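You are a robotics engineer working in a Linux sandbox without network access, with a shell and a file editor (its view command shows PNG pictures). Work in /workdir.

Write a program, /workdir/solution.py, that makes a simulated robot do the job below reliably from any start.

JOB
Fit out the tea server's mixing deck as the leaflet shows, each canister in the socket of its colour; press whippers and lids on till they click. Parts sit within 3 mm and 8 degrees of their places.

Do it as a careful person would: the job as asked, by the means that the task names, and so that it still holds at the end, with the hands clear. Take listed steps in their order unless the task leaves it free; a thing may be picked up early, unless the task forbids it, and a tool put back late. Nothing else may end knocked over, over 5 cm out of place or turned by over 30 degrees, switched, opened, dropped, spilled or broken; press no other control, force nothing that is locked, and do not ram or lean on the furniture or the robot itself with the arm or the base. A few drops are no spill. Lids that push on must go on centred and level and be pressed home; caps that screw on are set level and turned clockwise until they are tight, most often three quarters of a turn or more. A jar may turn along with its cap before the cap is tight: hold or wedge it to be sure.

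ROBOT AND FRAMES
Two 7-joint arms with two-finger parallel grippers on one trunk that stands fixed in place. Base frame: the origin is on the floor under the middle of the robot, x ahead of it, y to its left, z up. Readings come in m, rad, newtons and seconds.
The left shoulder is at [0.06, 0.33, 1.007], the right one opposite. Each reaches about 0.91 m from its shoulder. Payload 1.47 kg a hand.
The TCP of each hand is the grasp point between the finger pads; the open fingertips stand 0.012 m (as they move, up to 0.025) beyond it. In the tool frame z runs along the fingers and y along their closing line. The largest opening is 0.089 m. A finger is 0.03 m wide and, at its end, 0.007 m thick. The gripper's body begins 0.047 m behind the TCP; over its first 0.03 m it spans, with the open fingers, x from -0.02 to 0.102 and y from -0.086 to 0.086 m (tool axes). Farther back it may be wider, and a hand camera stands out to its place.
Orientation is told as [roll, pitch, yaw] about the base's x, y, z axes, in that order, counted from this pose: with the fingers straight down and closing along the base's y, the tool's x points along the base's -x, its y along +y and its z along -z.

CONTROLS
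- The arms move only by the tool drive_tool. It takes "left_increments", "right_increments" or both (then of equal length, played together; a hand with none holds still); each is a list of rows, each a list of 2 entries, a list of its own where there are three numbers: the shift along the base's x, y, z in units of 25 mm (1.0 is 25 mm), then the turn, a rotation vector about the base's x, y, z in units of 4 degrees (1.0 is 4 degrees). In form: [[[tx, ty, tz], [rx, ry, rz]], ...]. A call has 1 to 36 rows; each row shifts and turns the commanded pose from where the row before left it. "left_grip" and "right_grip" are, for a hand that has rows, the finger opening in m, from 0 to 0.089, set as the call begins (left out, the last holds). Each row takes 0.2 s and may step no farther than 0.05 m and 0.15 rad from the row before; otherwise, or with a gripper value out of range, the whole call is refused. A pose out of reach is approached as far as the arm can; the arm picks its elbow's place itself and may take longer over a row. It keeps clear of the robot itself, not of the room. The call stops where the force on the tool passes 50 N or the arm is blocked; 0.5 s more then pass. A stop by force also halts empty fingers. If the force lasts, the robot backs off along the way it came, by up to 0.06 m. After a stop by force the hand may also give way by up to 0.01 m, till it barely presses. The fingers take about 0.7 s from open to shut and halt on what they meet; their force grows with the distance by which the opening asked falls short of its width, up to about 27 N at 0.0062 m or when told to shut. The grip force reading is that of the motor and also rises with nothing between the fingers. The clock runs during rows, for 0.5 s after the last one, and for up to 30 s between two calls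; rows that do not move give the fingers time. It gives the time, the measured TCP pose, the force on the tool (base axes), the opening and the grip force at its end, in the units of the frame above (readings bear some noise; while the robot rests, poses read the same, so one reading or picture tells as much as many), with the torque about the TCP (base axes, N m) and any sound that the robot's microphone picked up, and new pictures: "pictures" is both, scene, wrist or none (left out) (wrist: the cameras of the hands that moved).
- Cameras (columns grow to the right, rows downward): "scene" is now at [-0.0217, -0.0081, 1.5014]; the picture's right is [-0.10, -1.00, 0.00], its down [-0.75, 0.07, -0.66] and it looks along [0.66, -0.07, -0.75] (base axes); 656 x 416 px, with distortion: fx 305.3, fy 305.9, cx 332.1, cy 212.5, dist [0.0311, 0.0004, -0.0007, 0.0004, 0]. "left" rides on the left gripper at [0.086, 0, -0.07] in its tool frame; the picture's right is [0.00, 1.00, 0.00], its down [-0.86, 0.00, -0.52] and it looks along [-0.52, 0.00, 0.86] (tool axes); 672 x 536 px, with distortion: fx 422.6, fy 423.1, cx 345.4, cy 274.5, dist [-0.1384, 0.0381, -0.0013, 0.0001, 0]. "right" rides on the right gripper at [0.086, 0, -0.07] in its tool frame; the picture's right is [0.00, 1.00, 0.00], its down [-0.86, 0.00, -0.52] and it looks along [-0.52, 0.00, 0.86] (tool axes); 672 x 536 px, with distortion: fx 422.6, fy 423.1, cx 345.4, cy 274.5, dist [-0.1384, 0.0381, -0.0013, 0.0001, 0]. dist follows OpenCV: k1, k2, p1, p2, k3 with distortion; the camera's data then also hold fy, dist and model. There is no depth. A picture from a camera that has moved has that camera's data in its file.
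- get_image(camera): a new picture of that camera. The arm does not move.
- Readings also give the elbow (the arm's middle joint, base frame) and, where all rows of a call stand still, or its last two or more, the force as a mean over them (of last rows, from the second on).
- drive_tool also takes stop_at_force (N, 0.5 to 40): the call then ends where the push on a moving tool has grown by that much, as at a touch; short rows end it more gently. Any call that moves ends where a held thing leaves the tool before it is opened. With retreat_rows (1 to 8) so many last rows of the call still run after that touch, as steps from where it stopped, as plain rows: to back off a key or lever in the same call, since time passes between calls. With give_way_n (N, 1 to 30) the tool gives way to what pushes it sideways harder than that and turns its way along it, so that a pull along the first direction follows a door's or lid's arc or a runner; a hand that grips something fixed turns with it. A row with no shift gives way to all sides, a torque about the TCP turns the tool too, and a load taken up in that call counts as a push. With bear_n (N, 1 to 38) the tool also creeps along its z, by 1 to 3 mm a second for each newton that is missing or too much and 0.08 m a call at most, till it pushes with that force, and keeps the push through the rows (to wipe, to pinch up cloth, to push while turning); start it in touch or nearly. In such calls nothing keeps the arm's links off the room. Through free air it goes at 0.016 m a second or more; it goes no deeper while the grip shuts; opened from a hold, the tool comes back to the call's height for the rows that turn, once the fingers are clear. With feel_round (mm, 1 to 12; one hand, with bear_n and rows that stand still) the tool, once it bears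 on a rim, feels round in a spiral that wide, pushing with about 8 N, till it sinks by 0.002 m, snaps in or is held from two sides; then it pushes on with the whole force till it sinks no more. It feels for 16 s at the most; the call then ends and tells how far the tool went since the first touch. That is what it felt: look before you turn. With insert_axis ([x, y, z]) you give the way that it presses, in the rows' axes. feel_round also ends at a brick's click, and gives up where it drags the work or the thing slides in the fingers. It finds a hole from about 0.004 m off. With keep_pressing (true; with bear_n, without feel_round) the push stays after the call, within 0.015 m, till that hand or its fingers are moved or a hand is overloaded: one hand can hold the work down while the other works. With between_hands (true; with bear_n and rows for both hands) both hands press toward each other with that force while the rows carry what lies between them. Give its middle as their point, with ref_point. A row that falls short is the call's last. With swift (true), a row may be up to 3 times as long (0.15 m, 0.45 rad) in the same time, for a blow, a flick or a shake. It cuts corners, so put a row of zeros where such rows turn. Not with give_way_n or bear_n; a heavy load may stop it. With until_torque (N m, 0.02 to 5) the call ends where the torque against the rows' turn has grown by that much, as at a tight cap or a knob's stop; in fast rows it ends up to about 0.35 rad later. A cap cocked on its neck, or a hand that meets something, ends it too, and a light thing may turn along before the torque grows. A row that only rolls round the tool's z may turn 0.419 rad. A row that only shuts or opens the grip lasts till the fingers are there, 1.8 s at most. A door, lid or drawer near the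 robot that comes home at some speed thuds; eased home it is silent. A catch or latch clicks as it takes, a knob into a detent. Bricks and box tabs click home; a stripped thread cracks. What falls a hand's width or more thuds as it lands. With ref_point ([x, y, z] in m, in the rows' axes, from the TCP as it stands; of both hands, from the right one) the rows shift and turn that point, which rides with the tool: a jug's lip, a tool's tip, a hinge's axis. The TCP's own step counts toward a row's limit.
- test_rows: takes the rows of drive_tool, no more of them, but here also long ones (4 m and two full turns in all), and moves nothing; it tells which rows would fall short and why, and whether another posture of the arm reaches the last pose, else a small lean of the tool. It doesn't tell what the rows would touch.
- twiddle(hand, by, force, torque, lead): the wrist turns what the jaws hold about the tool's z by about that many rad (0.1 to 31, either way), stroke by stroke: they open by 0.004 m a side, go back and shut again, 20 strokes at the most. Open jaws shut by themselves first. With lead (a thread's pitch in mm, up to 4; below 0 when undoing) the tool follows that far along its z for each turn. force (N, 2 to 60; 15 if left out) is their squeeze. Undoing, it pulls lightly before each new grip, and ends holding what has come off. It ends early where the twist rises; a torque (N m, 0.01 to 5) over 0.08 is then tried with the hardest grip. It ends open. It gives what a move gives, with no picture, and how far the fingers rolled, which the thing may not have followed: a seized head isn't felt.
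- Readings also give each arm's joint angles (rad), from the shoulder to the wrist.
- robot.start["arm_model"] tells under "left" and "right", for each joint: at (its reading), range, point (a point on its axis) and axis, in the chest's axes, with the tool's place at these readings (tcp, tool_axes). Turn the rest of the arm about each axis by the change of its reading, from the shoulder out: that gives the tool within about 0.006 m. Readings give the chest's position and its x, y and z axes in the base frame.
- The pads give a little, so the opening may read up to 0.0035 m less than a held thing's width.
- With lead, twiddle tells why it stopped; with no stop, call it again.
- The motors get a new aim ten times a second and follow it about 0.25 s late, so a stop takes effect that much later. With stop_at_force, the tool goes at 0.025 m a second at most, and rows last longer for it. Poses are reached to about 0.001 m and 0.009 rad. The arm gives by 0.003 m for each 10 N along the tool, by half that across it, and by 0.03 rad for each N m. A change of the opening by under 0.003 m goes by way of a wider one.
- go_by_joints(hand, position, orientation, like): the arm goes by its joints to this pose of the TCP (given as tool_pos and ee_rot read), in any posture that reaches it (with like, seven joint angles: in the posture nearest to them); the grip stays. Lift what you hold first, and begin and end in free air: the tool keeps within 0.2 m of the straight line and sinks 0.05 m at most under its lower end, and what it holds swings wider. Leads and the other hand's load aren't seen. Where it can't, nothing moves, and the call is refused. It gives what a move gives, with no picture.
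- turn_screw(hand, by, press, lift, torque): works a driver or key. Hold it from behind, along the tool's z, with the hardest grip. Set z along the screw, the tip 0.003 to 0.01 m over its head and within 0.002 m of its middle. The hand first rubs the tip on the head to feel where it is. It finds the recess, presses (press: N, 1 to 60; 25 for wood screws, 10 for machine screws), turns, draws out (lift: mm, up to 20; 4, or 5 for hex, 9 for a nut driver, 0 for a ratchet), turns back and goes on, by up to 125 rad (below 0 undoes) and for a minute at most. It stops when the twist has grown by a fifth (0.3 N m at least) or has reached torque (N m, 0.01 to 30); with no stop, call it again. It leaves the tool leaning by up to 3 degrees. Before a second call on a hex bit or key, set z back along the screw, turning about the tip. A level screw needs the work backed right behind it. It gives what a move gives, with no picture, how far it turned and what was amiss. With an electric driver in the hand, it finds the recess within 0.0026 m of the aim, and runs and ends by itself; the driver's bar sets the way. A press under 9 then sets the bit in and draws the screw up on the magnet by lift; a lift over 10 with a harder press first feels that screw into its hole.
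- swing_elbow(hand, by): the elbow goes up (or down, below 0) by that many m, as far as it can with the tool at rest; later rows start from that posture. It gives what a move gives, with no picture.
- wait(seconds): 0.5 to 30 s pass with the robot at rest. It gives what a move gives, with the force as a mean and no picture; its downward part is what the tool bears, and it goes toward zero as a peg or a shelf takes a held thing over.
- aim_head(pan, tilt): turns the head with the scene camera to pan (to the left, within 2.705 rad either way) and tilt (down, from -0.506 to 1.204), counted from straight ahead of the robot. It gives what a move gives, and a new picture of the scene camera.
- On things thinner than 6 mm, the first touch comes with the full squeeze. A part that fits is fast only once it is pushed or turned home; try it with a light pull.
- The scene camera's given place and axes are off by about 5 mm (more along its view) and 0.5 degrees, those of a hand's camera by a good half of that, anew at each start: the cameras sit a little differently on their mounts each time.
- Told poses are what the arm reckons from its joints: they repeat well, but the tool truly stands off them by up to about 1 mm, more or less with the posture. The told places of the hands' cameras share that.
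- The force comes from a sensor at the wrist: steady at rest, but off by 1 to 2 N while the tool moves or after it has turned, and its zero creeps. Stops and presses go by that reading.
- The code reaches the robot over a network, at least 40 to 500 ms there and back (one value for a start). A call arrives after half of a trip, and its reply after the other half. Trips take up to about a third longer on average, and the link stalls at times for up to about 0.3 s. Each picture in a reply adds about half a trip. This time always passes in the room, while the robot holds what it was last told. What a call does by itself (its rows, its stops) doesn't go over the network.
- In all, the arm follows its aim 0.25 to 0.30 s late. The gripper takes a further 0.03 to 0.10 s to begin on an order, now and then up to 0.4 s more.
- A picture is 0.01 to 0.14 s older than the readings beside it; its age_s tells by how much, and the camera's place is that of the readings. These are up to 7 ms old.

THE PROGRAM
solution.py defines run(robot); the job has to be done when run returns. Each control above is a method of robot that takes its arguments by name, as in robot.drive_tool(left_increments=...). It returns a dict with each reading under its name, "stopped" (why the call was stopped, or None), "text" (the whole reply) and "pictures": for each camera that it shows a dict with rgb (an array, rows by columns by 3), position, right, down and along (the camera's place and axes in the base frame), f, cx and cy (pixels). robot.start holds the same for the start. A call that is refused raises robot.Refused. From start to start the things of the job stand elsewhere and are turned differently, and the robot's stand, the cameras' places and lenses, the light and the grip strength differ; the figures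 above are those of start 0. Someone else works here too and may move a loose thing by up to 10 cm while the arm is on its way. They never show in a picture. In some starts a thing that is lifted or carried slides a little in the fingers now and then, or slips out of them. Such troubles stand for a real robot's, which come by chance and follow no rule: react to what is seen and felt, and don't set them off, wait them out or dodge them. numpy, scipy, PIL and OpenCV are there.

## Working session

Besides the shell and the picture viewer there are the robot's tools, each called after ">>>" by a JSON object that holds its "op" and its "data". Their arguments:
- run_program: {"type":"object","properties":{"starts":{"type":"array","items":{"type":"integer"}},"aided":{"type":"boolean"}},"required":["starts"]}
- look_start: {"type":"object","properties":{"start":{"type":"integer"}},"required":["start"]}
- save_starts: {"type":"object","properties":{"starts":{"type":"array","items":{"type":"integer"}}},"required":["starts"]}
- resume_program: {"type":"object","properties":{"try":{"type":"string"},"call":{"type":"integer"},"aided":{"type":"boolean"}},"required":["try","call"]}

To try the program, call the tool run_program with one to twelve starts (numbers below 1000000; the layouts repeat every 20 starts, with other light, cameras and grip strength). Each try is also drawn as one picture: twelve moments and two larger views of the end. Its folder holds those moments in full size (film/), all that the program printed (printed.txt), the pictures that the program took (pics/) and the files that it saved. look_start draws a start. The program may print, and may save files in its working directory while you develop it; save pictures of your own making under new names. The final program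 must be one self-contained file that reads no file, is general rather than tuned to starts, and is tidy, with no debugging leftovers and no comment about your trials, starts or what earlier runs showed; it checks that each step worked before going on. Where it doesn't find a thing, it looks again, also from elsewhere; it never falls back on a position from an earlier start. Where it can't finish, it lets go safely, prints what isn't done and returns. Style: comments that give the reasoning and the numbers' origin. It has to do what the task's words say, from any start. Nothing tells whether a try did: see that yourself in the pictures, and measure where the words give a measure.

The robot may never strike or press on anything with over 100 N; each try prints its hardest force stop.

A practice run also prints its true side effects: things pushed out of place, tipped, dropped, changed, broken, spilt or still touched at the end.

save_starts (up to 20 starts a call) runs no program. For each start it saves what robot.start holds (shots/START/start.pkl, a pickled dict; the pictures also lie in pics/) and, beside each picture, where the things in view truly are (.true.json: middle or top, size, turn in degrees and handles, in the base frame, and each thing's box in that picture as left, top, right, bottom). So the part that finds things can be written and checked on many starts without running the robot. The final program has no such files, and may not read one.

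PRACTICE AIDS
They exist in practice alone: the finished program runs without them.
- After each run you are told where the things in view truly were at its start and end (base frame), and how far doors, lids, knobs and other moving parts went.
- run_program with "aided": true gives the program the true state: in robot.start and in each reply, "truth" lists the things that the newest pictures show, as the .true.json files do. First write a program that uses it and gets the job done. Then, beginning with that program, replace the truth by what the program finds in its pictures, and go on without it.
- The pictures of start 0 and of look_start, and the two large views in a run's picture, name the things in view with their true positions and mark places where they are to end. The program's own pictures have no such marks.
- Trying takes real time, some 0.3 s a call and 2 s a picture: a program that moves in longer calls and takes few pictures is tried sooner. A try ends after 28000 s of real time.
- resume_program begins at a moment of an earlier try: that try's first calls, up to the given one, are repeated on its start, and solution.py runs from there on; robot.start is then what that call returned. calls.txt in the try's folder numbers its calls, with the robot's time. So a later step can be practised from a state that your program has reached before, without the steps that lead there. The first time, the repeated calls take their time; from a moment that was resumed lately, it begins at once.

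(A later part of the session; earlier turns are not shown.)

```bash
cd /workdir && ls && ls dev && wc -l dev/p*.py solution.py && cat dev/build.py
```

```text
dev
pics
runs
shots
solution.py
start0
tab.py
E.pkl
G.json
G2.json
base.py
build.py
kin.py
lk.py
log.txt
p1_geometry.py
p2_things.py
p3_view.py
p4_find.py
p5_hand.py
p6_plan.py
p7_job.py
p9_debug.py
rp.py
shapes_fit.py
t1.py
t10.py
t11.py
t12.py
t13.py
t14.py
t2.py
t3.py
t4.py
t5.py
t6.py
t7.py
t8.py
t9.py
util.py
   236 dev/p1_geometry.py
   145 dev/p2_things.py
   188 dev/p3_view.py
   135 dev/p4_find.py
   147 dev/p5_hand.py
   127 dev/p6_plan.py
   344 dev/p7_job.py
    44 dev/p9_debug.py
  1366 solution.py
  2732 total
import sys,glob,re
final='final' in sys.argv
s=''.join(open(f).read() for f in sorted(glob.glob('/workdir/dev/p[0-8]_*.py')))
if final: s=''.join(l for l in s.splitlines(True) if '#DBG' not in l)
else: s+=open('/workdir/dev/p9_debug.py').read()
open('/workdir/solution.py','w').write(s); compile(s,'solution.py','exec'); print(len(s.splitlines()),'lines')
```

```bash
cd /workdir && cat dev/p1_geometry.py dev/p2_things.py
```

```text
from dataclasses import dataclass
from functools import cached_property, lru_cache

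import numpy as np
import cv2
from scipy.optimize import least_squares
from scipy.spatial.transform import Rotation

MM = 0.001
X, Y, Z = np.eye(3)


# ---------------------------------------------------------------- poses (4 x 4 matrices)

def shift(x=0.0, y=0.0, z=0.0):
    pose = np.eye(4)
    pose[:3, 3] = x, y, z
    return pose


def turn(axis, degrees):
    pose = np.eye(4)
    pose[:3, :3] = Rotation.from_rotvec(np.radians(degrees) * np.asarray(axis, float)).as_matrix()
    return pose


def inverse(pose):
    back = np.eye(4)
    back[:3, :3] = pose[:3, :3].T
    back[:3, 3] = -pose[:3, :3].T @ pose[:3, 3]
    return back


def apply(pose, points):
    return np.asarray(points) @ pose[:3, :3].T + pose[:3, 3]


def nudged(pose, twist):
    """The pose shifted by twist[:3] and turned about its own origin by twist[3:], in the outer axes."""
    moved = pose.copy()
    moved[:3, :3] = Rotation.from_rotvec(twist[3:]).as_matrix() @ pose[:3, :3]
    moved[:3, 3] += twist[:3]
    return moved


def twist_to(pose, goal):
    """The twist that nudges pose to goal."""
    return np.r_[goal[:3, 3] - pose[:3, 3], Rotation.from_matrix(goal[:3, :3] @ pose[:3, :3].T).as_rotvec()]


def yaw_of(pose):
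    return np.degrees(np.arctan2(pose[1, 0], pose[0, 0]))


def lean_of(pose):
    return np.degrees(np.arccos(np.clip(pose[2, 2], -1, 1)))


def wrapped(degrees, period=360.0):
    return (degrees + period / 2) % period - period / 2


def unit(vectors):
    return vectors / np.maximum(np.linalg.norm(vectors, axis=-1, keepdims=True), 1e-12)


# ---------------------------------------------------------------- shapes

class Solid:
    """A box, or an upright cylinder that fills it, between two corners (mm), with a hollow if given."""

    def __init__(self, low, high, is_round=False, hollow=None):
        low, high = np.minimum(low, high) * MM, np.maximum(low, high) * MM
        self.middle, self.half = (low + high) / 2, (high - low) / 2
        self.is_round, self.hollow = is_round, hollow

    def crossing(self, eye, rays, grow):
        """Where each ray, eye + t * ray, enters and leaves the solid (hollow ignored) grown by grow."""
        start, half = eye - self.middle, self.half + grow
        rays = np.where(np.abs(rays) < 1e-9, 1e-9, rays)
        near, far = (-np.sign(rays) * half - start) / rays, (np.sign(rays) * half - start) / rays
        if not self.is_round:
            return near.max(1), far.min(1)
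        a = rays[:, 0] ** 2 + rays[:, 1] ** 2
        b = rays[:, :2] @ start[:2]
        square = b * b - a * (start[:2] @ start[:2] - half[0] ** 2)
        root = np.sqrt(np.maximum(square, 0))
        leave = np.where(square > 0, np.minimum((root - b) / a, far[:, 2]), -np.inf)
        return np.maximum((-root - b) / a, near[:, 2]), leave

    def first_hit(self, eye, rays, grow):
        enter, leave = self.crossing(eye, rays, grow)
        enter = np.maximum(enter, 0)
        if self.hollow:
            into, out = self.hollow.crossing(eye, rays, -grow)
            enter = np.where((into <= enter) & (enter < out), out, enter)
        return np.where(enter < leave, enter, np.inf)

    def distance(self, points):
        """Signed distance of points from the solid."""
        away = np.abs(points - self.middle)
        if self.is_round:
            away = np.c_[np.hypot(away[:, 0], away[:, 1]) - self.half[0], away[:, 2] - self.half[2]]
        else:
            away = away - self.half
        outside = np.linalg.norm(np.maximum(away, 0), axis=1) + np.minimum(away.max(1), 0)
        return np.maximum(outside, -self.hollow.distance(points)) if self.hollow else outside

    def skeleton(self):
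        """Points along the solid's outer edges."""
        if self.is_round:
            angles = np.arange(24) * np.pi / 12
            points = [np.c_[np.cos(angles), np.sin(angles), np.full(24, level)] for level in (-1, 1)]
        else:
            counts = np.clip(self.half // (3 * MM) + 2, 2, 14).astype(int)
            points = [np.roll([step, a, b], axis) for axis in range(3) for step in np.linspace(-1, 1, counts[axis])
                      for a in (-1, 1) for b in (-1, 1)]
        return self.middle + self.half * np.vstack(points)


def cylinder(radius, z0, z1, x=0.0, y=0.0, hollow=None):
    return Solid([x - radius, y - radius, z0], [x + radius, y + radius, z1], True, hollow)


@dataclass
class Edges:
    """Samples on the edges of a shape."""
    points: np.ndarray
    along: np.ndarray
    weight: np.ndarray
    slack: np.ndarray       # where a rounded crease shows depends on the light, by about this much

    def __getitem__(self, which):
        return Edges(*(column[which] for column in vars(self).values()))

    def __len__(self):
        return len(self.points)


class Shape:
    """Solids, which hide things and are kept clear of, and sample points on the edges that a picture shows.

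    Each sample has a place, the edge's direction, the normals of the two faces that meet there and the
    radius that the edge is rounded with. All arguments are in mm.
    """

    def __init__(self, *solids, spacing=2.0):
        self.solids, self.spacing = list(solids), spacing
        self.edges = np.zeros((0, 13))
        self.walls = np.zeros((0, 4))

    def _add(self, points, along, face1, face2, rounding):
        parts = np.broadcast_arrays(points, along, face1, face2)
        axis = (parts[0] - rounding * (parts[2] + parts[3])) * MM
        self.edges = np.r_[self.edges, np.c_[axis, parts[1], parts[2], parts[3], np.full(len(axis), rounding * MM)]]

    def line(self, start, end, face1, face2, rounding=0.0):
        start, end = np.array(start, float), np.array(end, float)
        length = np.linalg.norm(end - start)
        count = max(1, int(length / self.spacing - 0.3))
        spared = min(0.3, (rounding + 0.5) / length)         # corners blur, so they are left out
        steps = spared + (1 - 2 * spared) * (np.arange(count) + 0.5) / count
        self._add(start + steps[:, None] * (end - start), (end - start) / length, face1, face2, rounding)

    def rim(self, corners, z, side, level, rounding=0.0, closed=True):
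        """Edges round an anticlockwise polygon. Its wall faces out (side 1) or in (-1), its flat up (level 1) or down."""
        corners = np.c_[corners, np.full(len(corners), z)]
        for start, end in list(zip(corners, np.roll(corners, -1, 0)))[:None if closed else -1]:
            self.line(start, end, side * unit(np.cross(end - start, Z)), level * Z, rounding)

    def block(self, x0, x1, y0, y1, z0, z1, rounding=0.0, levels=(1, -1)):
        corners = oblong(x0, x1, y0, y1)
        for level in levels:
            self.rim(corners, z1 if level > 0 else z0, 1, level, rounding)
        for (x, y), (sx, sy) in zip(corners, oblong(-1, 1, -1, 1)):
            self.line([x, y, z0], [x, y, z1], sx * X, sy * Y, rounding)

    def circle(self, radius, z, side, level, rounding=0.0, count=48):
        angles = (np.arange(count) + 0.5) * 2 * np.pi / count
        out = np.c_[np.cos(angles), np.sin(angles), np.zeros(count)]
        self._add(radius * out + z * Z, np.cross(Z, out), side * out, level * Z, rounding)

    def wall(self, radius, z0, z1, x=0.0, y=0.0, count=6):
        """The side of an upright cylinder, whose outline depends on where it is seen from."""
        heights = z0 + (z1 - z0) * (np.arange(count) + 0.5) / count
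        self.walls = np.r_[self.walls, np.c_[np.tile([x, y], (count, 1)), heights, np.full(count, radius)] * MM]

    def outline(self, eye):
        """The edge samples that face eye."""
        axis, along, face1, face2 = (self.edges[:, k:k + 3] for k in (0, 3, 6, 9))
        rounding, to_eye = self.edges[:, 12:], unit(eye - self.edges[:, :3])
        seen1, seen2 = (face1 * to_eye).sum(1) > 0, (face2 * to_eye).sum(1) > 0
        out = unit(np.cross(along, to_eye))
        out *= np.where((out * (face1 + face2)).sum(1, keepdims=True) < 0, -1, 1)
        silhouette = seen1 != seen2
        points = axis + rounding * np.where(silhouette[:, None], out, unit(face1 + face2))
        # Creases show less well than silhouettes, and lower edges sink into the thing's own shadow.
        weight = np.where(silhouette & (face2[:, 2] > -0.5), 1, 0.5)
        keep = seen1 | seen2
        found = [Edges(points, along, weight, np.where(silhouette, 0, 0.4 * rounding[:, 0]))[keep]]
        flat = np.c_[eye[:2] - self.walls[:, :2], np.zeros(len(self.walls))]
        sine = np.minimum(self.walls[:, 3:] / np.linalg.norm(flat, axis=1, keepdims=True), 1)
        for side in (1, -1):
            out = sine * unit(flat) + side * np.sqrt(1 - sine ** 2) * np.cross(Z, unit(flat))
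            points, count = self.walls[:, :3] + self.walls[:, 3:] * out, len(out)
            found.append(Edges(points, np.tile(Z, (count, 1)), np.ones(count), np.zeros(count))[sine[:, 0] < 0.9])
        return Edges(*(np.concatenate(column) for column in zip(*(vars(edges).values() for edges in found))))

    @cached_property
    def skeleton(self):
        return np.vstack([solid.skeleton() for solid in self.solids])

    @cached_property
    def bounds(self):
        return Solid(self.skeleton.min(0) / MM, self.skeleton.max(0) / MM)

    def first_hit(self, pose, eye, rays, grow=0.0):
        eye, rays = apply(inverse(pose), eye), rays @ pose[:3, :3]
        return np.min([solid.first_hit(eye, rays, grow) for solid in self.solids], axis=0)

    def is_near(self, pose, points, margin):
        """Whether any of the points comes nearer than margin."""
        points = apply(inverse(pose), points)
        points = points[(np.abs(points - self.bounds.middle) < self.bounds.half + margin).all(1)]
        return len(points) > 0 and any(solid.distance(points).min() < margin for solid in self.solids)


def are_apart(movers, obstacles, margin):
    """Whether all movers keep margin from all obstacles; both are lists of (shape, pose)."""
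    return not any(shape.is_near(pose, apply(at, other.skeleton), margin)
                   or other.is_near(at, apply(pose, shape.skeleton), margin)
                   for shape, pose in movers for other, at in obstacles)


def oblong(x0, x1, y0, y1):
    return np.array([[x0, y0], [x1, y0], [x1, y1], [x0, y1]], float)


# ---------------------------------------------------------------- the things of the job
# Sizes are in mm, measured by fitting the shapes to close pictures. Each origin is the middle of the
# underside. x points from the bowls to the canisters, so spouts and chutes point along -x.

LANES = (78.0, 0.0, -78.0)      # y of the three stations on the deck
RING_X, SOCKET_X, DECK_TOP = -37.0, 42.0, 20.0


def deck_shape():
    shape = Shape(Solid([-85, -120, 0], [85, 120, DECK_TOP - 1]), spacing=3.5)
    angles = np.radians(np.arange(-7, 8) * 22.5)        # a ring is 14 sides of a 16-gon, open for the spout
    ring = np.c_[np.cos(angles), np.sin(angles)]
    for y in LANES:
        outer = (SOCKET_X - 33.6, SOCKET_X + 33.6, y - 28.6, y + 28.6)
        inner = (SOCKET_X - 29.7, SOCKET_X + 29.7, y - 24.7, y + 24.7)
        shape.solids += [Solid([outer[0], outer[2], DECK_TOP], [outer[1], outer[3], 29.1],
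                               hollow=Solid([inner[0] - 0.6, inner[2] - 0.6, 0], [inner[1] + 0.6, inner[3] + 0.6, 50])),
                         cylinder(31.5, DECK_TOP, 27.4, RING_X, y, hollow=cylinder(28.3, 0, 50, RING_X, y)),
                         cylinder(2, DECK_TOP, 40, RING_X, y)]
        shape.block(*outer, DECK_TOP, 29.1)
        shape.rim(oblong(*inner), 29.1, -1, 1, rounding=3.1)
        shape.rim(oblong(*inner), DECK_TOP, -1, -1)
        for radius, side, rounding in ((32.1, 1, 0.0), (27.75, -1, 2.6)):
            shape.rim(ring * radius + [RING_X, y], 27.4, side, 1, rounding, closed=False)
            shape.rim(ring * radius + [RING_X, y], DECK_TOP, side, -1, closed=False)
    return shape


def bowl_shape():
    shape = Shape(cylinder(26.9, 0, 34.2, hollow=cylinder(24.4, 4.2, 50)), Solid([-44, -7.3, 0], [-25, 7.3, 11.8]))
    shape.circle(26.9, 34.2, 1, 1)
    shape.circle(24.4, 34.2, -1, 1)
    shape.circle(26.9, 0, 1, -1)
    shape.wall(26.9, 0, 34.2)
    shape.circle(3.75, 4.2, -1, 1, count=12)
    shape.block(-44.7, -23, -8, 8, 0, 12.5, rounding=3.4)
    return shape


def whipper_shape():
    shape = Shape(cylinder(15.9, 0, 1.9), cylinder(6.4, 0, 38.3))
    shape.circle(15.9, 0, 1, -1)
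    shape.circle(15.9, 1.9, 1, 1)
    shape.circle(6.4, 38.3, 1, 1, count=24)
    shape.wall(6.4, 6, 38.3, count=12)
    return shape


def funnel_shape():
    shape = Shape(cylinder(26.95, 5.7, 19.8, hollow=cylinder(22.8, -5, 50)),
                  cylinder(23, 0, 5.7, hollow=cylinder(18.9, -5, 50)))
    shape.circle(26.95, 19.8, 1, 1)
    shape.circle(22.8, 19.8, -1, 1)
    shape.circle(26.95, 5.7, 1, -1)
    shape.wall(26.95, 5.7, 19.8, count=4)
    shape.circle(16.85, 0, -1, -1)
    shape.circle(23, 0, 1, -1)
    return shape


def canister_shape():
    shape = Shape(Solid([-29, -24, 0], [29, 24, 80.5], hollow=Solid([-26.1, -21.1, 71.4], [26.1, 21.1, 100])),
                  Solid([-79.4, -8.2, 57.6], [-29, 8.2, 70.8]), spacing=3)
    shape.block(-29, 29, -24, 24, 0, 80.5)
    shape.rim(oblong(-26.1, 26.1, -21.1, 21.1), 80.4, -1, 1)
    shape.rim(oblong(-26.1, 26.1, -21.1, 21.1), 71.4, -1, -1)
    shape.block(-80.2, -25, -9, 9, 56.8, 71.6, rounding=4.7)
    return shape


def lid_shape():
    shape = Shape(Solid([-28.5, -23.6, 6.3], [28.5, 23.6, 15.9]), Solid([-25, -20, 0], [25, 20, 6.3]))
    shape.block(-28.8, 28.8, -23.9, 23.9, 6, 16.2, rounding=2)
    shape.block(-25, 25, -20, 20, 0, 6, levels=(-1,))
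    return shape


@dataclass(eq=False)
class Kind:
    name: str
    shape: Shape
    height: float
    widths: tuple       # between the pads: across y and, for a box, across x
    period: int         # degrees about its z after which it is the same again; 0 for a round thing
    floors: tuple       # heights to which the fingers may reach down on it, best first
    seat: tuple         # x and z of its place on the deck
    lead: float         # how far above its place it can first touch something
    clicks: bool = False
    carrier: "Kind" = None      # what it sits on, if not on the deck


DECK = deck_shape()
# The floors keep the fingers above what the part goes into, or (whipper) inside the bowl.
BOWL = Kind("bowl", bowl_shape(), 34, (54,), 360, (11, 16, 21), (RING_X, 20), 20)
WHIPPER = Kind("whipper", whipper_shape(), 39, (13,), 0, (19, 23, 27), (RING_X, 25), 15, clicks=True)
FUNNEL = Kind("funnel", funnel_shape(), 20, (54,), 0, (7, 9), (RING_X, 48), 6, carrier=BOWL)
CANISTER = Kind("canister", canister_shape(), 82, (48, 58), 360, (46, 54, 62), (SOCKET_X, 20), 9)
LID = Kind("lid", lid_shape(), 16, (48, 58), 180, (7, 8.5), (SOCKET_X, 96), 6, clicks=True, carrier=CANISTER)
LEAFLET_ORDER = (BOWL, WHIPPER, FUNNEL, CANISTER, LID)


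@dataclass(eq=False)
class Part:
    kind: Kind
    pose: np.ndarray
    hue: float = None       # canisters only
    lane: int = None        # set once it is fitted


# In the deck's axes: the board that everything lies on; the same as a solid, with the leaflet behind it.
BOARD = (-185, 165, -360, 360)
SURROUNDS = Shape(Solid([-500, -700, -40], [180, 700, 0]), Solid([180, -260, 0], [330, 300, 250]))


class Bench:
    """What is known to be where."""

    def __init__(self, deck):
        self.deck, self.parts = deck, []

    def move_deck(self, pose):
        for part in self.parts:
            if part.lane is not None:
                part.pose = pose @ inverse(self.deck) @ part.pose
        self.deck = pose

    def things(self, without=None):
        """Shapes and poses of the deck and the parts."""
        return [(DECK, self.deck)] + [(part.kind.shape, part.pose) for part in self.parts if part is not without]

    def obstacles(self, without=None):
        return self.things(without) + [(SURROUNDS, self.deck)]

    def missing(self, kind):
        return len(LANES) - sum(part.kind is kind for part in self.parts)

    def fitted(self, kind, lane):
        return next((part for part in self.parts if part.kind is kind and part.lane == lane), None)

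    def seat(self, kind, lane):
        if kind.carrier:
            return self.fitted(kind.carrier, lane).pose @ shift(z=(kind.seat[1] - kind.carrier.seat[1]) * MM)
        return self.deck @ shift(kind.seat[0] * MM, LANES[lane] * MM, kind.seat[1] * MM)
```

```bash
cd /workdir && cat dev/p3_view.py dev/p4_find.py
```

```text
# ---------------------------------------------------------------- pictures

EDGE_STRENGTH = 5.0     # tone step per px that stands clear of the cameras' grain


class View:
    """One picture, with the camera's pose (x right, y down, z along) and the things that block its sight."""

    def __init__(self, picture, pose, blockers=()):
        self.picture, self.rgb = picture, picture["rgb"]
        self.pose, self.eye, self.blockers = pose, pose[:3, 3], list(blockers)
        self.lens = np.array([[picture["f"], 0, picture["cx"]], [0, picture["fy"], picture["cy"]], [0, 0, 1]])
        self.distortion = np.array(picture["dist"], float)
        # The root evens out contrast between lit and shaded parts.
        self.tone = cv2.GaussianBlur(np.sqrt(self.rgb.astype(np.float32) + 4) * 16, (0, 0), 0.7)

    @cached_property
    def coarse(self):
        """The same at half the size, for searching in wider steps."""
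        told = self.picture
        small = dict(rgb=cv2.resize(self.rgb, None, fx=0.5, fy=0.5, interpolation=cv2.INTER_AREA), dist=told["dist"],
                     f=told["f"] / 2, fy=told["fy"] / 2, cx=told["cx"] / 2 - 0.25, cy=told["cy"] / 2 - 0.25)
        return View(small, self.pose, self.blockers)

    @cached_property
    def ridges(self):
        """For eight directions across an edge: how near each pixel lies to a clear edge (0 to 1)."""
        gx, gy = (cv2.Sobel(self.tone, cv2.CV_32F, *order, scale=1 / 8) for order in ((1, 0), (0, 1)))
        xx, xy, yy = (gx * gx).sum(2), (gx * gy).sum(2), (gy * gy).sum(2)
        maps = []
        for angle in np.arange(8) * np.pi / 8:
            c, s = np.float32(np.cos(angle)), np.float32(np.sin(angle))
            square = np.maximum(c * c * xx + 2 * c * s * xy + s * s * yy, 0)
            slope = np.sqrt(square)
            ahead, behind = (cv2.warpAffine(slope, np.float32([[1, 0, k * c], [0, 1, k * s]]), slope.shape[::-1])
                             for k in (1, -1))
            crest = (slope >= ahead) & (slope >= behind) & (square > 0.8 * (xx + yy))
            clear = crest * np.clip(slope / EDGE_STRENGTH - 0.4, 0, 1)
            maps.append(np.minimum(3.0 * cv2.GaussianBlur(clear, (0, 0), 1.3), 1))
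        return np.array(maps)

    def project(self, points):
        local = (points - self.eye) @ self.pose[:3, :3]
        depth = np.maximum(local[..., 2], 1e-3)
        x, y = np.clip(local[..., 0] / depth, -1.6, 1.6), np.clip(local[..., 1] / depth, -1.6, 1.6)
        k1, k2, p1, p2, k3 = self.distortion
        r2 = x * x + y * y
        gain = 1 + r2 * (k1 + r2 * (k2 + r2 * k3))
        x, y = x * gain + 2 * p1 * x * y + p2 * (r2 + 2 * x * x), y * gain + p1 * (r2 + 2 * y * y) + 2 * p2 * x * y
        return np.stack([self.lens[0, 0] * x + self.lens[0, 2], self.lens[1, 1] * y + self.lens[1, 2]], -1)

    def rays(self, pixels):
        flat = cv2.undistortPoints(np.asarray(pixels, float).reshape(-1, 1, 2), self.lens, self.distortion)[:, 0]
        return unit(np.c_[flat, np.ones(len(flat))] @ self.pose[:3, :3].T)

    def on_level(self, pixels, z):
        rays = self.rays(pixels)
        return self.eye + rays * (z - self.eye[2]) / np.minimum(rays[:, 2:], -1e-3)

    def inside(self, pixels, margin=4):
        height, width = self.rgb.shape[:2]
        return ((pixels > margin) & (pixels < np.array([width, height]) - 1 - margin)).all(-1)

    @staticmethod
    def sample(image, pixels):
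        """The image, interpolated at pixels of any shape (..., 2)."""
        rows = pixels.reshape(len(pixels), -1, 2).astype(np.float32)
        values = cv2.remap(image, rows[..., 0], rows[..., 1], cv2.INTER_LINEAR, borderMode=cv2.BORDER_REPLICATE)
        return values.reshape(pixels.shape[:-1] + image.shape[2:])

    def in_sight(self, points, others=()):
        """Which points lie in the picture with no blocker and none of the others (shape, pose) before them."""
        free = self.inside(self.project(points))
        for shape, pose in self.blockers + list(others):
            free &= shape.first_hit(pose, self.eye, points - self.eye, 0.4 * MM) > 0.985
        return free

    def edges_of(self, shape, pose, others=()):
        """The edge samples of a shape that are in sight, in the shape's axes."""
        edges = shape.outline(apply(inverse(pose), self.eye))
        placed = apply(pose, edges.points)
        return edges[self.in_sight(placed, others) & (shape.first_hit(pose, self.eye, placed - self.eye, -0.3 * MM) > 1)]

    def across(self, pose, edges):
        """Pixels of edge samples, and unit vectors across the edge there."""
        pixels = self.project(apply(pose, edges.points))
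        along = self.project(apply(pose, edges.points + 1e-4 * edges.along)) - pixels
        return pixels, unit(along[:, ::-1] * [1, -1])

    def scale_at(self, points):
        """Pixels per m at these points."""
        return self.lens[0, 0] / np.linalg.norm(points - self.eye, axis=-1)

    def nearest_edge(self, pixels, normals, reach):
        """Offset (px along the normal) and strength of the clearest colour step within reach of each pixel."""
        steps = np.arange(-np.ceil(reach.max()) - 1, np.ceil(reach.max()) + 1.01, 0.5)
        side = normals[:, ::-1] * [1, -1]
        places = (pixels[:, None, None] + steps[None, :, None, None] * normals[:, None, None]
                  + np.array([-1.5, 0, 1.5])[None, None, :, None] * side[:, None, None])
        profile = self.sample(self.tone, places).mean(2)
        slope = np.linalg.norm(profile[:, 2:] - profile[:, :-2], axis=2)
        before, middle, after = slope[:, :-2], slope[:, 1:-1], slope[:, 2:]
        steps = steps[2:-2]
        out = steps / reach[:, None]
        merit = np.where((middle >= before) & (middle > after) & (np.abs(out) <= 1), middle / (middle + 25), 0)
        best = (merit * np.exp(-0.9 * out ** 2)).argmax(1)
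        rows = np.arange(len(best))
        before, middle, after = before[rows, best], middle[rows, best], after[rows, best]
        offset = steps[best] + 0.25 * np.clip((after - before) / np.maximum(2 * middle - before - after, 1e-6), -1, 1)
        return offset, np.where(merit[rows, best] > 0, middle, 0)


@dataclass
class Fit:
    pose: np.ndarray
    share: float    # of the edge samples in sight, how many lie on an edge in the picture
    shown: float    # of the edge samples that face the camera, how many are in sight


def judge(view, shape, pose, others=()):
    """How well the picture bears out a pose."""
    edges = view.edges_of(shape, pose, others)
    if len(edges) < 12:
        return Fit(pose, 0.0, 0.0)
    scale = view.scale_at(apply(pose, edges.points))
    _, strength = view.nearest_edge(*view.across(pose, edges), np.maximum(0.4 * MM * scale, 1.0) + edges.slack * scale)
    share = np.average(np.clip(strength / EDGE_STRENGTH * 2.5 - 0.75, 0, 1), weights=edges.weight)
    return Fit(pose, share, len(edges) / len(shape.outline(apply(inverse(pose), view.eye))))


def refine(view, shape, pose, spread, others=(), reaches=(6, 4, 3, 2, 2), axes=np.eye(3)):
    """Pull a pose onto the picture's edges. spread tells how far it may be off: three shifts, three turns, along axes."""
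    anchor, both = pose, np.kron(np.eye(2), axes)
    stiffness = both @ np.diag(np.asarray(spread, float) ** -2) @ both.T
    for reach in reaches:
        edges = view.edges_of(shape, pose, others)
        if len(edges) < 12:
            break
        pixels, normals = view.across(pose, edges)
        slack = edges.slack * view.scale_at(apply(pose, edges.points))
        offset, strength = view.nearest_edge(pixels, normals, reach + slack)
        trust = np.clip(strength / EDGE_STRENGTH - 0.6, 0, 1) * edges.weight / (1 + 2 * slack) ** 2
        slopes = np.stack([((view.project(apply(nudged(pose, step), edges.points)) - pixels) * normals).sum(1) / 1e-5
                           for step in np.eye(6) * 1e-5], 1)
        twist = np.zeros(6)
        for _ in range(5):
            # Neighbouring samples err together, so each counts as a reading good to 1 px only.
            weight = trust / (1 + ((offset - slopes @ twist) / (0.3 * reach + slack)) ** 2) ** 2
            twist = np.linalg.solve(slopes.T @ (slopes * weight[:, None]) + stiffness,
                                    slopes.T @ (weight * offset) + stiffness @ twist_to(pose, anchor))
        pose = nudged(pose, twist)
    return judge(view, shape, pose, others)


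def span(reach, step):
    """Values from -reach to reach."""
    return np.arange(-int(reach / step), int(reach / step) + 1) * step


def grid(*ranges):
    """Every combination of the given values (mm), as rows in m."""
    return np.stack(np.meshgrid(*ranges), -1).reshape(-1, len(ranges)) * MM


def search(view, shape, poses, shifts, others=(), most=140):
    """The poses, each with the shift that lays most of its edges on the picture's, best first."""
    found = []
    height, width = view.rgb.shape[:2]
    for pose in poses:
        edges = view.edges_of(shape, pose, others)
        if len(edges) < 12:
            continue
        edges = edges[::1 + len(edges) // most]
        _, normals = view.across(pose, edges)
        direction = np.round(np.arctan2(normals[:, 1], normals[:, 0]) * 8 / np.pi).astype(int) % 8
        pixels = np.round(view.project(apply(pose, edges.points) + shifts[:, None])).astype(int)
        nearness = view.ridges[direction, pixels[..., 1].clip(0, height - 1), pixels[..., 0].clip(0, width - 1)]
        scores = nearness @ edges.weight / (edges.weight.sum() + 5)
        found.append((scores.max(), shift(*shifts[scores.argmax()]) @ pose))
    return [pose for _, pose in sorted(found, key=lambda entry: -entry[0])]


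def told_camera(picture):
    pose = shift(*picture["position"])
    pose[:3, :3] = Rotation.from_matrix(np.c_[picture["right"], picture["down"], picture["along"]]).as_matrix()
    return pose


# ---------------------------------------------------------------- finding things

FLAT = 1e-4             # spread of a freedom that a thing lying on the board doesn't have
NEUTRAL = (-0.1, 0.18)  # the tint of grey, counted from that of the tan board
# Which tints, log(red / green) and log(blue / green) counted from the board's, a part may show.
TINTS = {
    BOWL: lambda red, blue: (blue > 0.07) & (red < -0.03) & (red > -0.22),
    WHIPPER: lambda red, blue: (blue < -0.2) & (red > -0.12) & (red < -0.35 * blue),
    FUNNEL: lambda red, blue: (blue > 0.3) & (red < -0.22),
    CANISTER: lambda red, blue: ((red < -0.17) & (blue < -0.1)) | ((red > 0.13) & (blue > -0.5)),
    LID: lambda red, blue: (blue > 0.1) & (red < -0.03) & (red > -0.22),
}


class Colours:
    """A picture's tints on a coarse raster. They count from the board's, which takes out the camera's colour cast."""
    STEP = 4

    def __init__(self, view, bench):
        self.view = view
        height, width = view.rgb.shape[:2]
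        self.pixels = np.stack(np.meshgrid(np.arange(2, width, self.STEP), np.arange(2, height, self.STEP)), -1)
        self.rays = view.rays(self.pixels)
        logs = np.log(view.sample(cv2.GaussianBlur(view.rgb, (0, 0), 1.2), self.pixels) + 8.0)
        tints = logs[..., [0, 2]] - logs[..., [1]]
        self.unexplained = ~self.covered(view.blockers + bench.things(), 3 * MM)
        x, y, _ = apply(inverse(bench.deck), view.on_level(self.pixels, bench.deck[2, 3])).T / MM
        x0, x1, y0, y1 = BOARD
        on_board = ((x > x0) & (x < x1) & (y > y0) & (y < y1)).reshape(self.unexplained.shape) & self.unexplained
        self.tints = tints - np.median(tints[on_board if on_board.sum() > 100 else self.unexplained], axis=0)
        self.unexplained &= ((x > x0 - 25) & (x < x1 + 60)).reshape(on_board.shape)     # not floor, not leaflet

    def covered(self, things, grow):
        hits = [shape.first_hit(pose, self.view.eye, self.rays, grow) for shape, pose in things]
        return np.isfinite(np.min(hits, axis=0)).reshape(self.pixels.shape[:2])

    def like(self, kind):
        return TINTS[kind](self.tints[..., 0], self.tints[..., 1])

    def hue(self, shape, pose):
        """Hue of a thing in degrees: about -13 for red, -46 for brown, -120 for green. Glare pales but doesn't turn it."""
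        tints = self.tints[self.covered([(shape, pose)], -1 * MM)]
        if not len(tints):
            return np.nan
        red, blue = np.median(tints, axis=0) - NEUTRAL
        return np.degrees(np.arctan2(blue, red))


def find_deck(view, guess, reach, step, angles, heights=(0,)):
    """The deck, within reach (mm) of a guess."""
    poses = [guess @ turn(Z, angle) for angle in angles]
    found = search(view, DECK, poses, grid(span(reach, step), span(reach, step), heights))
    return found[0] if found else guess


def fit_standing(view, kind, pose, others, spread=2 * MM):
    return refine(view, kind.shape, pose, [spread, spread, FLAT, FLAT, FLAT, 0.03], others)


def refit(view, kind, pose, others):
    """The fit of a standing part whose pose is known to a few mm."""
    steps = span(3.5, 0.7)
    starts = [pose] + search(view.coarse, kind.shape, [pose], grid(steps, steps, [0]), others)
    return max((fit_standing(view, kind, start, others) for start in starts), key=lambda fit: fit.share)


def fit_held(view, shape, tool, hold, gap):
    """The fit of a part in the fingers. The pads leave it free to slide along them and to pitch, little else."""
    pose, axes = tool @ hold, tool[:3, :3]
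    still = refine(view, shape, pose, [0.5 * MM, 1 * MM, 0.5 * MM, 0.005, 0.005, 0.01], axes=axes, reaches=(5, 4, 3, 2))
    if still.share > 0.87:
        return still
    pad, steps = tool @ shift(z=fingertip(gap) - 8 * MM), span(16, 0.8)
    poses = [pad @ turn(Y, angle) @ inverse(pad) @ still.pose for angle in span(42, 3)]
    starts = [still.pose] + search(view.coarse, shape, poses, grid(steps, [0], steps) @ axes.T)[:6]
    slid = max((refine(view, shape, start, [2 * MM, 0.5 * MM, 2 * MM, 0.005, 0.05, 0.01], axes=axes) for start in starts),
               key=lambda fit: fit.share)
    note("held", still.share, twist_to(hold, inverse(tool) @ still.pose) * 1e3, slid.share, twist_to(hold, inverse(tool) @ slid.pose) * 1e3)  #DBG
    # Depth is hard to tell from one picture, so a slide is believed only if it fits clearly better.
    return slid if slid.share > still.share + 0.1 else still


def find_near(view, kind, middle, level, others):
    """The best fit of a part that stands on a level near middle."""
    place = shift(middle[0], middle[1], level)
    angles = range(0, kind.period or 1, 30 if kind is BOWL else 8)
    rough = search(view.coarse, kind.shape, [place @ turn(Z, angle) for angle in angles],
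                   grid(span(27, 1.5), span(27, 1.5), [0]), others, most=100)
    fits = []
    for pose in rough[:3]:
        angles = range(0, 360, 4) if kind is BOWL else span(6 if kind.period else 0, 2)
        for close in search(view, kind.shape, [pose @ turn(Z, angle) for angle in angles],
                            grid(span(2.8, 0.7), span(2.8, 0.7), [0]), others, most=300)[:1]:
            fits.append(fit_standing(view, kind, close, others))
    return max(fits, key=lambda fit: fit.share, default=None)


def find_parts(view, bench):
    """Add the missing parts that the picture shows to the bench: colour tells where to try, edges decide."""
    colours, level = Colours(view, bench), bench.deck[2, 3]
    for kind in (CANISTER, FUNNEL, WHIPPER, BOWL, LID):       # the plainest colours first
        size = kind.widths[0] * MM * view.lens[0, 0] / (view.eye[2] - level) / Colours.STEP
        untried = colours.like(kind)
        for _ in range(8):
            density = cv2.GaussianBlur((untried & colours.unexplained).astype(np.float32), (0, 0), max(0.4 * size, 3))
            if not bench.missing(kind) or density.max() < 0.15:
                break
            pixel = colours.pixels.reshape(-1, 2)[density.argmax()]
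            middle = view.on_level(pixel, level + 0.6 * kind.height * MM)[0]
            fit = find_near(view, kind, middle, level, bench.things())
            inside = fit and colours.covered([(kind.shape, fit.pose)], -0.5 * MM)
            note("find", kind.name, middle * 1e3, *((fit.share, fit.shown, colours.like(kind)[inside].mean(), fit.pose) if fit else ()))  #DBG
            if fit and fit.share > 0.78 and fit.shown > 0.3 and colours.like(kind)[inside].mean() > 0.4:
                bench.parts.append(Part(kind, fit.pose, colours.hue(kind.shape, fit.pose)))
                colours.unexplained &= ~colours.covered([(kind.shape, fit.pose)], 3 * MM)
            else:
                untried &= np.linalg.norm(colours.pixels - pixel, axis=2) > 25 * MM * view.scale_at(middle)


def calibrate(sightings):
    """The deck's pose and the camera's mount that best explain the deck's poses as seen from several sides."""
    first = sightings[0][0] @ sightings[0][1]
    level = shift(*first[:3, 3]) @ turn(Z, yaw_of(first))

    def errors(values):
        mount, deck = nudged(np.eye(4), values[:6]), nudged(level, values[6:])
        misses = [twist_to(deck, camera @ mount @ seen) * [1, 1, 1, 0.3, 0.3, 0.5] for camera, seen in sightings]
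        # A sighting is good to 0.3 mm; the mount is told to 3 mm and 6 mrad; the bench is level to 2 mrad.
        return np.r_[np.concatenate(misses) / (0.3 * MM), values[:3] / (3 * MM), values[3:6] / 0.006, values[9:11] / 0.002]

    values = least_squares(errors, np.zeros(12), x_scale=1e-3, loss="soft_l1").x
    note("calib rms", np.std(errors(values)[:-8]) * 0.3)  #DBG
    return nudged(level, values[6:] * [1, 1, 1, 0, 0, 1]), nudged(np.eye(4), values[:6])
```

```bash
cd /workdir && cat dev/p5_hand.py dev/p6_plan.py
```

```text
# ---------------------------------------------------------------- the hands

class Trouble(Exception):
    """A step did not go as planned; it may be tried again."""


class Stuck(Exception):
    """The job can't go on."""


UPRIGHT = np.diag([1.0, -1.0, -1.0, 1.0])       # fingers down, camera on the far side: the last joint is mid-range
MAX_GAP = 0.089


def fingertip(gap):
    """How far the fingertips stand beyond the TCP; they swing on 55 mm links."""
    return np.sqrt(55 ** 2 - (gap / MM / 2 - 9) ** 2) * MM - 30 * MM


@lru_cache(maxsize=None)
def gripper_shape(gap_mm, with_body=True):
    half, tip = gap_mm / 2, fingertip(gap_mm * MM) / MM
    # A finger thickens in steps toward its link: half its width, its thickness, and from how far behind the tip.
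    steps = ((15, 2.5, 3), (13, 7, 0), (13, 12, 14), (15, 20, 31), (15, 31, 42), (15, 41.5, 52))
    solids = [Solid([-wide, side * half, tip - 68], [wide, side * (half + thick), tip - back])
              for side in (1, -1) for wide, thick, back in steps]
    if with_body:       # palm, housing and camera, as the other hand's camera shows them
        solids += [Solid([-24, -54, -77], [24, 54, -47]), Solid([-58, -62, -200], [45, 62, -75]),
                   Solid([45, -47, -125], [103, 47, -57])]
    return Shape(*solids)


def heading_of(tools):
    """Degrees by which tool poses are turned about the vertical from UPRIGHT."""
    return np.degrees(np.arctan2(tools[..., 0, 1], -tools[..., 1, 1]))


def between(start, goal, share):
    """A pose on the straight way from start to goal that doesn't swing the wrist round the back."""
    first, last = heading_of(start), heading_of(goal)
    start_level, goal_level = turn(Z, -first) @ start, turn(Z, -last) @ goal
    pose = turn(Z, first + share * (last - first)) @ nudged(start_level, share * twist_to(start_level, goal_level))
    pose[:3, 3] = start[:3, 3] + share * (goal[:3, 3] - start[:3, 3])
    return pose


class Hand:
    STILL = [[0, 0, 0], [0, 0, 0]]

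    def __init__(self, robot, side):
        self.robot, self.side = robot, side
        self.shoulder = np.array([0.06, 0.33 if side == "left" else -0.33, 1.007])
        self.home = shift(0.47, self.shoulder[1], 1.03) @ UPRIGHT
        self.mount = np.eye(4)      # how the camera truly sits, from where it is told to be
        self.part = None            # what the fingers hold,
        self.hold = None            # its pose in the tool's axes,
        self.held_gap = None        # and the opening on it
        self.lost = None            # what slipped out
        self.sounds = []
        self.read(robot.start)
        self.aim = self.pose        # the commanded pose, which rows count from

    def read(self, reply):
        self.stopped = reply["stopped"]
        self.pose = shift(*reply[self.side + "_tool_pos"])
        self.pose[:3, :3] = Rotation.from_euler("xyz", reply[self.side + "_ee_rot"]).as_matrix() * [-1, 1, -1]
        self.force = np.array(reply[self.side + "_wrist_force"])
        self.gap = reply[self.side + "_finger_gap"]
        if reply.get("heard"):
            self.sounds.append(str(reply["heard"]))
        if self.part:
            self.part.pose = self.pose @ self.hold

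    def spare_reach(self, tools):
        """By the arm's model the wrist lies 247 mm behind the TCP, 76 mm off its axis, at most 649 mm out."""
        wrist = tools[..., :3, 3] - 0.247 * tools[..., :3, 2] - self.shoulder
        along = (wrist * tools[..., :3, 2]).sum(-1)
        aside = np.sqrt(np.maximum((wrist ** 2).sum(-1) - along ** 2, 0))
        return 0.649 - np.hypot(along, aside - 0.076)

    def unfold(self):
        """Go home in an elbow-up posture with all joints well inside their ranges."""
        self.read(self.robot.go_by_joints(hand=self.side, position=self.home[:3, 3].tolist(),
                                          orientation=[0, 0, np.pi], like=[0.3, -0.2, -0.2, 2.1, 0, 1.2, 0.2]))
        self.aim = self.pose

    def drive(self, rows, gap=None, **options):
        if gap is not None:
            options[self.side + "_grip"] = float(np.clip(gap, 0, MAX_GAP))
        for first in range(0, len(rows), 36):
            self.read(self.robot.drive_tool(**{self.side + "_increments": rows[first:first + 36]}, **options))
            if self.part and self.gap < self.held_gap - 4 * MM:
                self.lost, self.part = self.part, None
                self.aim = self.pose
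                raise Trouble(f"the {self.lost.kind.name} slipped out of the {self.side} hand")
            if self.stopped:
                break

    def move(self, *goals, step=0.035, **options):
        """Go straight from goal to goal; tells whether the tool got there."""
        rows, at = [], self.aim
        for goal in goals:
            swing = (abs(heading_of(goal) - heading_of(at))
                     + lean_of(inverse(turn(Z, -heading_of(at)) @ at) @ turn(Z, -heading_of(goal)) @ goal))
            count = int(max(np.linalg.norm(goal[:3, 3] - at[:3, 3]) / step, swing / 7)) + 1
            poses = [between(at, goal, share) for share in np.linspace(0, 1, count + 1)]
            twists = [twist_to(a, b) for a, b in zip(poses, poses[1:])]
            rows += [[(twist[:3] / 0.025).tolist(), (np.degrees(twist[3:]) / 4).tolist()] for twist in twists]
            rows.append(self.STILL)     # the arm lags its aim and would cut the corner
            at = goal
        self.drive(rows[:-1], **options)
        loaded = np.linalg.norm(self.force) > 3
        if self.stopped or (self.miss(at) > 4 * MM and not loaded):
            self.aim = self.pose        # a call that ends early takes the commanded pose back to the tool
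            return False
        # The servos end about 0.5 mm off, anew each time, so one reading corrects the aim only by a part.
        self.aim = at if loaded else nudged(at, 0.25 * twist_to(at, self.pose))
        return True

    def go(self, *goals, **options):
        if not self.move(*goals, **options):
            raise Trouble(f"the {self.side} hand did not get there ({self.stopped or 'out of reach'})")

    def rise(self, height):
        return self.move(shift(z=height) @ self.aim, step=0.02)

    def miss(self, goal):
        """How far the tool is from goal; a turn counts as the way of a point 40 mm out."""
        twist = twist_to(self.pose, goal)
        return np.linalg.norm(twist[:3]) + 0.04 * np.linalg.norm(twist[3:])

    def set_gap(self, gap):
        self.drive([self.STILL], gap)

    def bodies(self, tool):
        """The hand and what it holds, with the tool at that pose."""
        return [(gripper_shape(round(self.gap / MM)), tool)] + ([(self.part.kind.shape, tool @ self.hold)] if self.part else [])

    def look(self):
        picture = self.robot.get_image(camera=self.side)["pictures"][self.side]
        fingers = gripper_shape(round(self.gap / MM), with_body=False)
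        # A finger's rounded end shows about 1 mm beyond its measured tip.
        view = View(picture, told_camera(picture) @ self.mount, [(fingers, self.pose @ shift(z=1 * MM))])
        keep_look(self, view)  #DBG
        return view


# ---------------------------------------------------------------- planning

RELAY_COST = 4.0        # setting a part down on the way counts as much as a tool leaning by 48 degrees
PICK_ROOMS, PLACE_ROOM = (11 * MM, 7 * MM, 4 * MM), 3 * MM      # how far each finger stands off the part


def has_room(bench, tool, gap, margin, part, pose):
    """Whether the open hand can come straight down to tool, with the part at pose."""
    shape, obstacles = gripper_shape(round(gap / MM)), bench.obstacles(part) + [(part.kind.shape, pose)]
    return all(are_apart([(shape, shift(z=up) @ tool)], obstacles, margin) for up in (0, 15 * MM, 35 * MM))


def free_spots(bench, part):
    """Poses in which the part could stand on the board, well clear of the other things."""
    x0, x1, y0, y1 = BOARD
    for x, y in grid(np.arange(x0 + 45, x1 - 40, 35), np.arange(y0 + 45, y1 - 40, 35)):
        for yaw in range(0, part.kind.period or 1, 45):
            pose = bench.deck @ shift(x, y) @ turn(Z, yaw)
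            if are_apart([(part.kind.shape, pose)], bench.things(part), 20 * MM):
                yield pose


def equivalents(kind, pose):
    """The poses in which the part looks the same."""
    return [pose @ turn(Z, angle) for angle in range(0, 360, kind.period or 15)]


def nearest_equivalent(kind, pose, present):
    angle = yaw_of(inverse(pose) @ present)
    return pose @ turn(Z, angle - wrapped(angle, kind.period) if kind.period else angle)


@lru_cache(maxsize=None)
def grips_of(kind):
    """Ways to hold a standing part: the tool's poses in the part's axes, the widths held and a cost for each."""
    found = []
    pad = grid(np.arange(-12, 13, 2), [0], -np.arange(1, 40, 2))
    for rank, floor in enumerate(kind.floors):
        for tilt in range(-10, 46, 5):
            lean = turn(Y, -tilt) @ UPRIGHT
            height = (floor + 13 * abs(np.sin(np.radians(tilt)))) * MM      # a finger's end is 26 mm wide
            touching = apply(shift(z=height) @ lean, pad)
            middle = touching[touching[:, 2] < kind.height * MM, 0].mean()
            for count, yaw in enumerate(range(0, 360, 90 if len(kind.widths) == 2 else 15)):
                width = kind.widths[count % len(kind.widths)] * MM
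                found.append((turn(Z, yaw) @ shift(-middle, 0, height) @ lean @ shift(z=-fingertip(width)), width,
                              0.5 * rank))
    return [np.array(column) for column in zip(*found)]


def strain(hand, tools):
    """How awkward tool poses are for the arm; infinite where it can't take them and rise from there."""
    spare = hand.spare_reach(shift(z=0.04) @ tools)
    heading = np.abs(heading_of(tools))
    tilt = np.degrees(np.arccos(np.clip(-tools[..., 2, 2], -1, 1)))
    cost = (heading / 50) ** 2 + ((tilt - 12) / 18) ** 2 + (np.maximum(0.025 - spare, 0) / 0.012) ** 2
    return np.where((spare > 0.006) & (heading < 125) & (tilt < 56), cost, np.inf)


@dataclass
class Leg:
    """One pick and put."""
    part: Part
    hand: Hand
    grip: np.ndarray    # the tool's pose in the part's axes
    width: float
    gap: float          # opening for the approach
    goal: np.ndarray
    cost: float
    is_last: bool = True


def leg_costs(hands, kind, start, goals):
    """Costs by hand, goal and grip, with no regard to obstacles."""
    grips, _, grip_costs = grips_of(kind)
    way = 3 * np.linalg.norm(goals[0, :3, 3] - start[:3, 3])
    return np.array([way + grip_costs + strain(hand, start @ grips) + strain(hand, goals[:, None] @ grips)
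                     for hand in hands])


def plan_leg(bench, hands, part, start, goal):
    """The cheapest way to take the part at start and put it at goal, or None."""
    grips, widths, _ = grips_of(part.kind)
    goals = np.array(equivalents(part.kind, goal))
    costs = leg_costs(hands, part.kind, start, goals)
    gaps, blocked = {}, set()
    for index in np.argsort(costs, axis=None)[:np.isfinite(costs).sum()]:
        h, e, g = np.unravel_index(index, costs.shape)
        if g not in gaps:
            gaps[g] = next((gap for gap in widths[g] + 2 * np.array(PICK_ROOMS)
                            if has_room(bench, start @ grips[g], gap, 2.5 * MM, part, start)), None)
        tool = goals[e] @ grips[g]
        key = tuple(tool.round(3).flat)
        if gaps[g] is None or key in blocked:
            continue
        if has_room(bench, tool, widths[g] + 2 * PLACE_ROOM, 1.2 * MM, part, goals[e]):
            return Leg(part, hands[h], grips[g], widths[g], gaps[g], goals[e], costs[h, e, g])
        blocked.add(key)
    return None


def plan_relay(bench, hands, part, seat):
    """The first of two legs, by way of a free spot where another grip or the other hand takes over; or None."""
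    seats, best = np.array(equivalents(part.kind, seat)), None
    bounds = [(leg_costs(hands, part.kind, part.pose, np.array(equivalents(part.kind, spot))).min()
               + leg_costs(hands, part.kind, spot, seats).min(), spot) for spot in free_spots(bench, part)]
    for bound, spot in sorted(bounds, key=lambda entry: entry[0])[:60]:
        if RELAY_COST + bound >= (best.cost - 1 if best else np.inf):
            break
        first = plan_leg(bench, hands, part, part.pose, spot)
        second = first and plan_leg(bench, hands, part, spot, seat)
        if second and (not best or RELAY_COST + first.cost + second.cost < best.cost):
            best = first
            best.cost, best.is_last = RELAY_COST + first.cost + second.cost, False
    return best


def plan(bench, hands, parts, seat):
    """The next leg that brings one of the parts toward the seat."""
    legs = [leg for part in parts if (leg := plan_leg(bench, hands, part, part.pose, seat))]
    if not any(leg.cost < RELAY_COST + 1 for leg in legs):
        legs += [leg for part in parts if (leg := plan_relay(bench, hands, part, seat))]
    if not legs:
        raise Trouble(f"there is no way to take hold of the {parts[0].kind.name}")
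    return min(legs, key=lambda leg: leg.cost)
```

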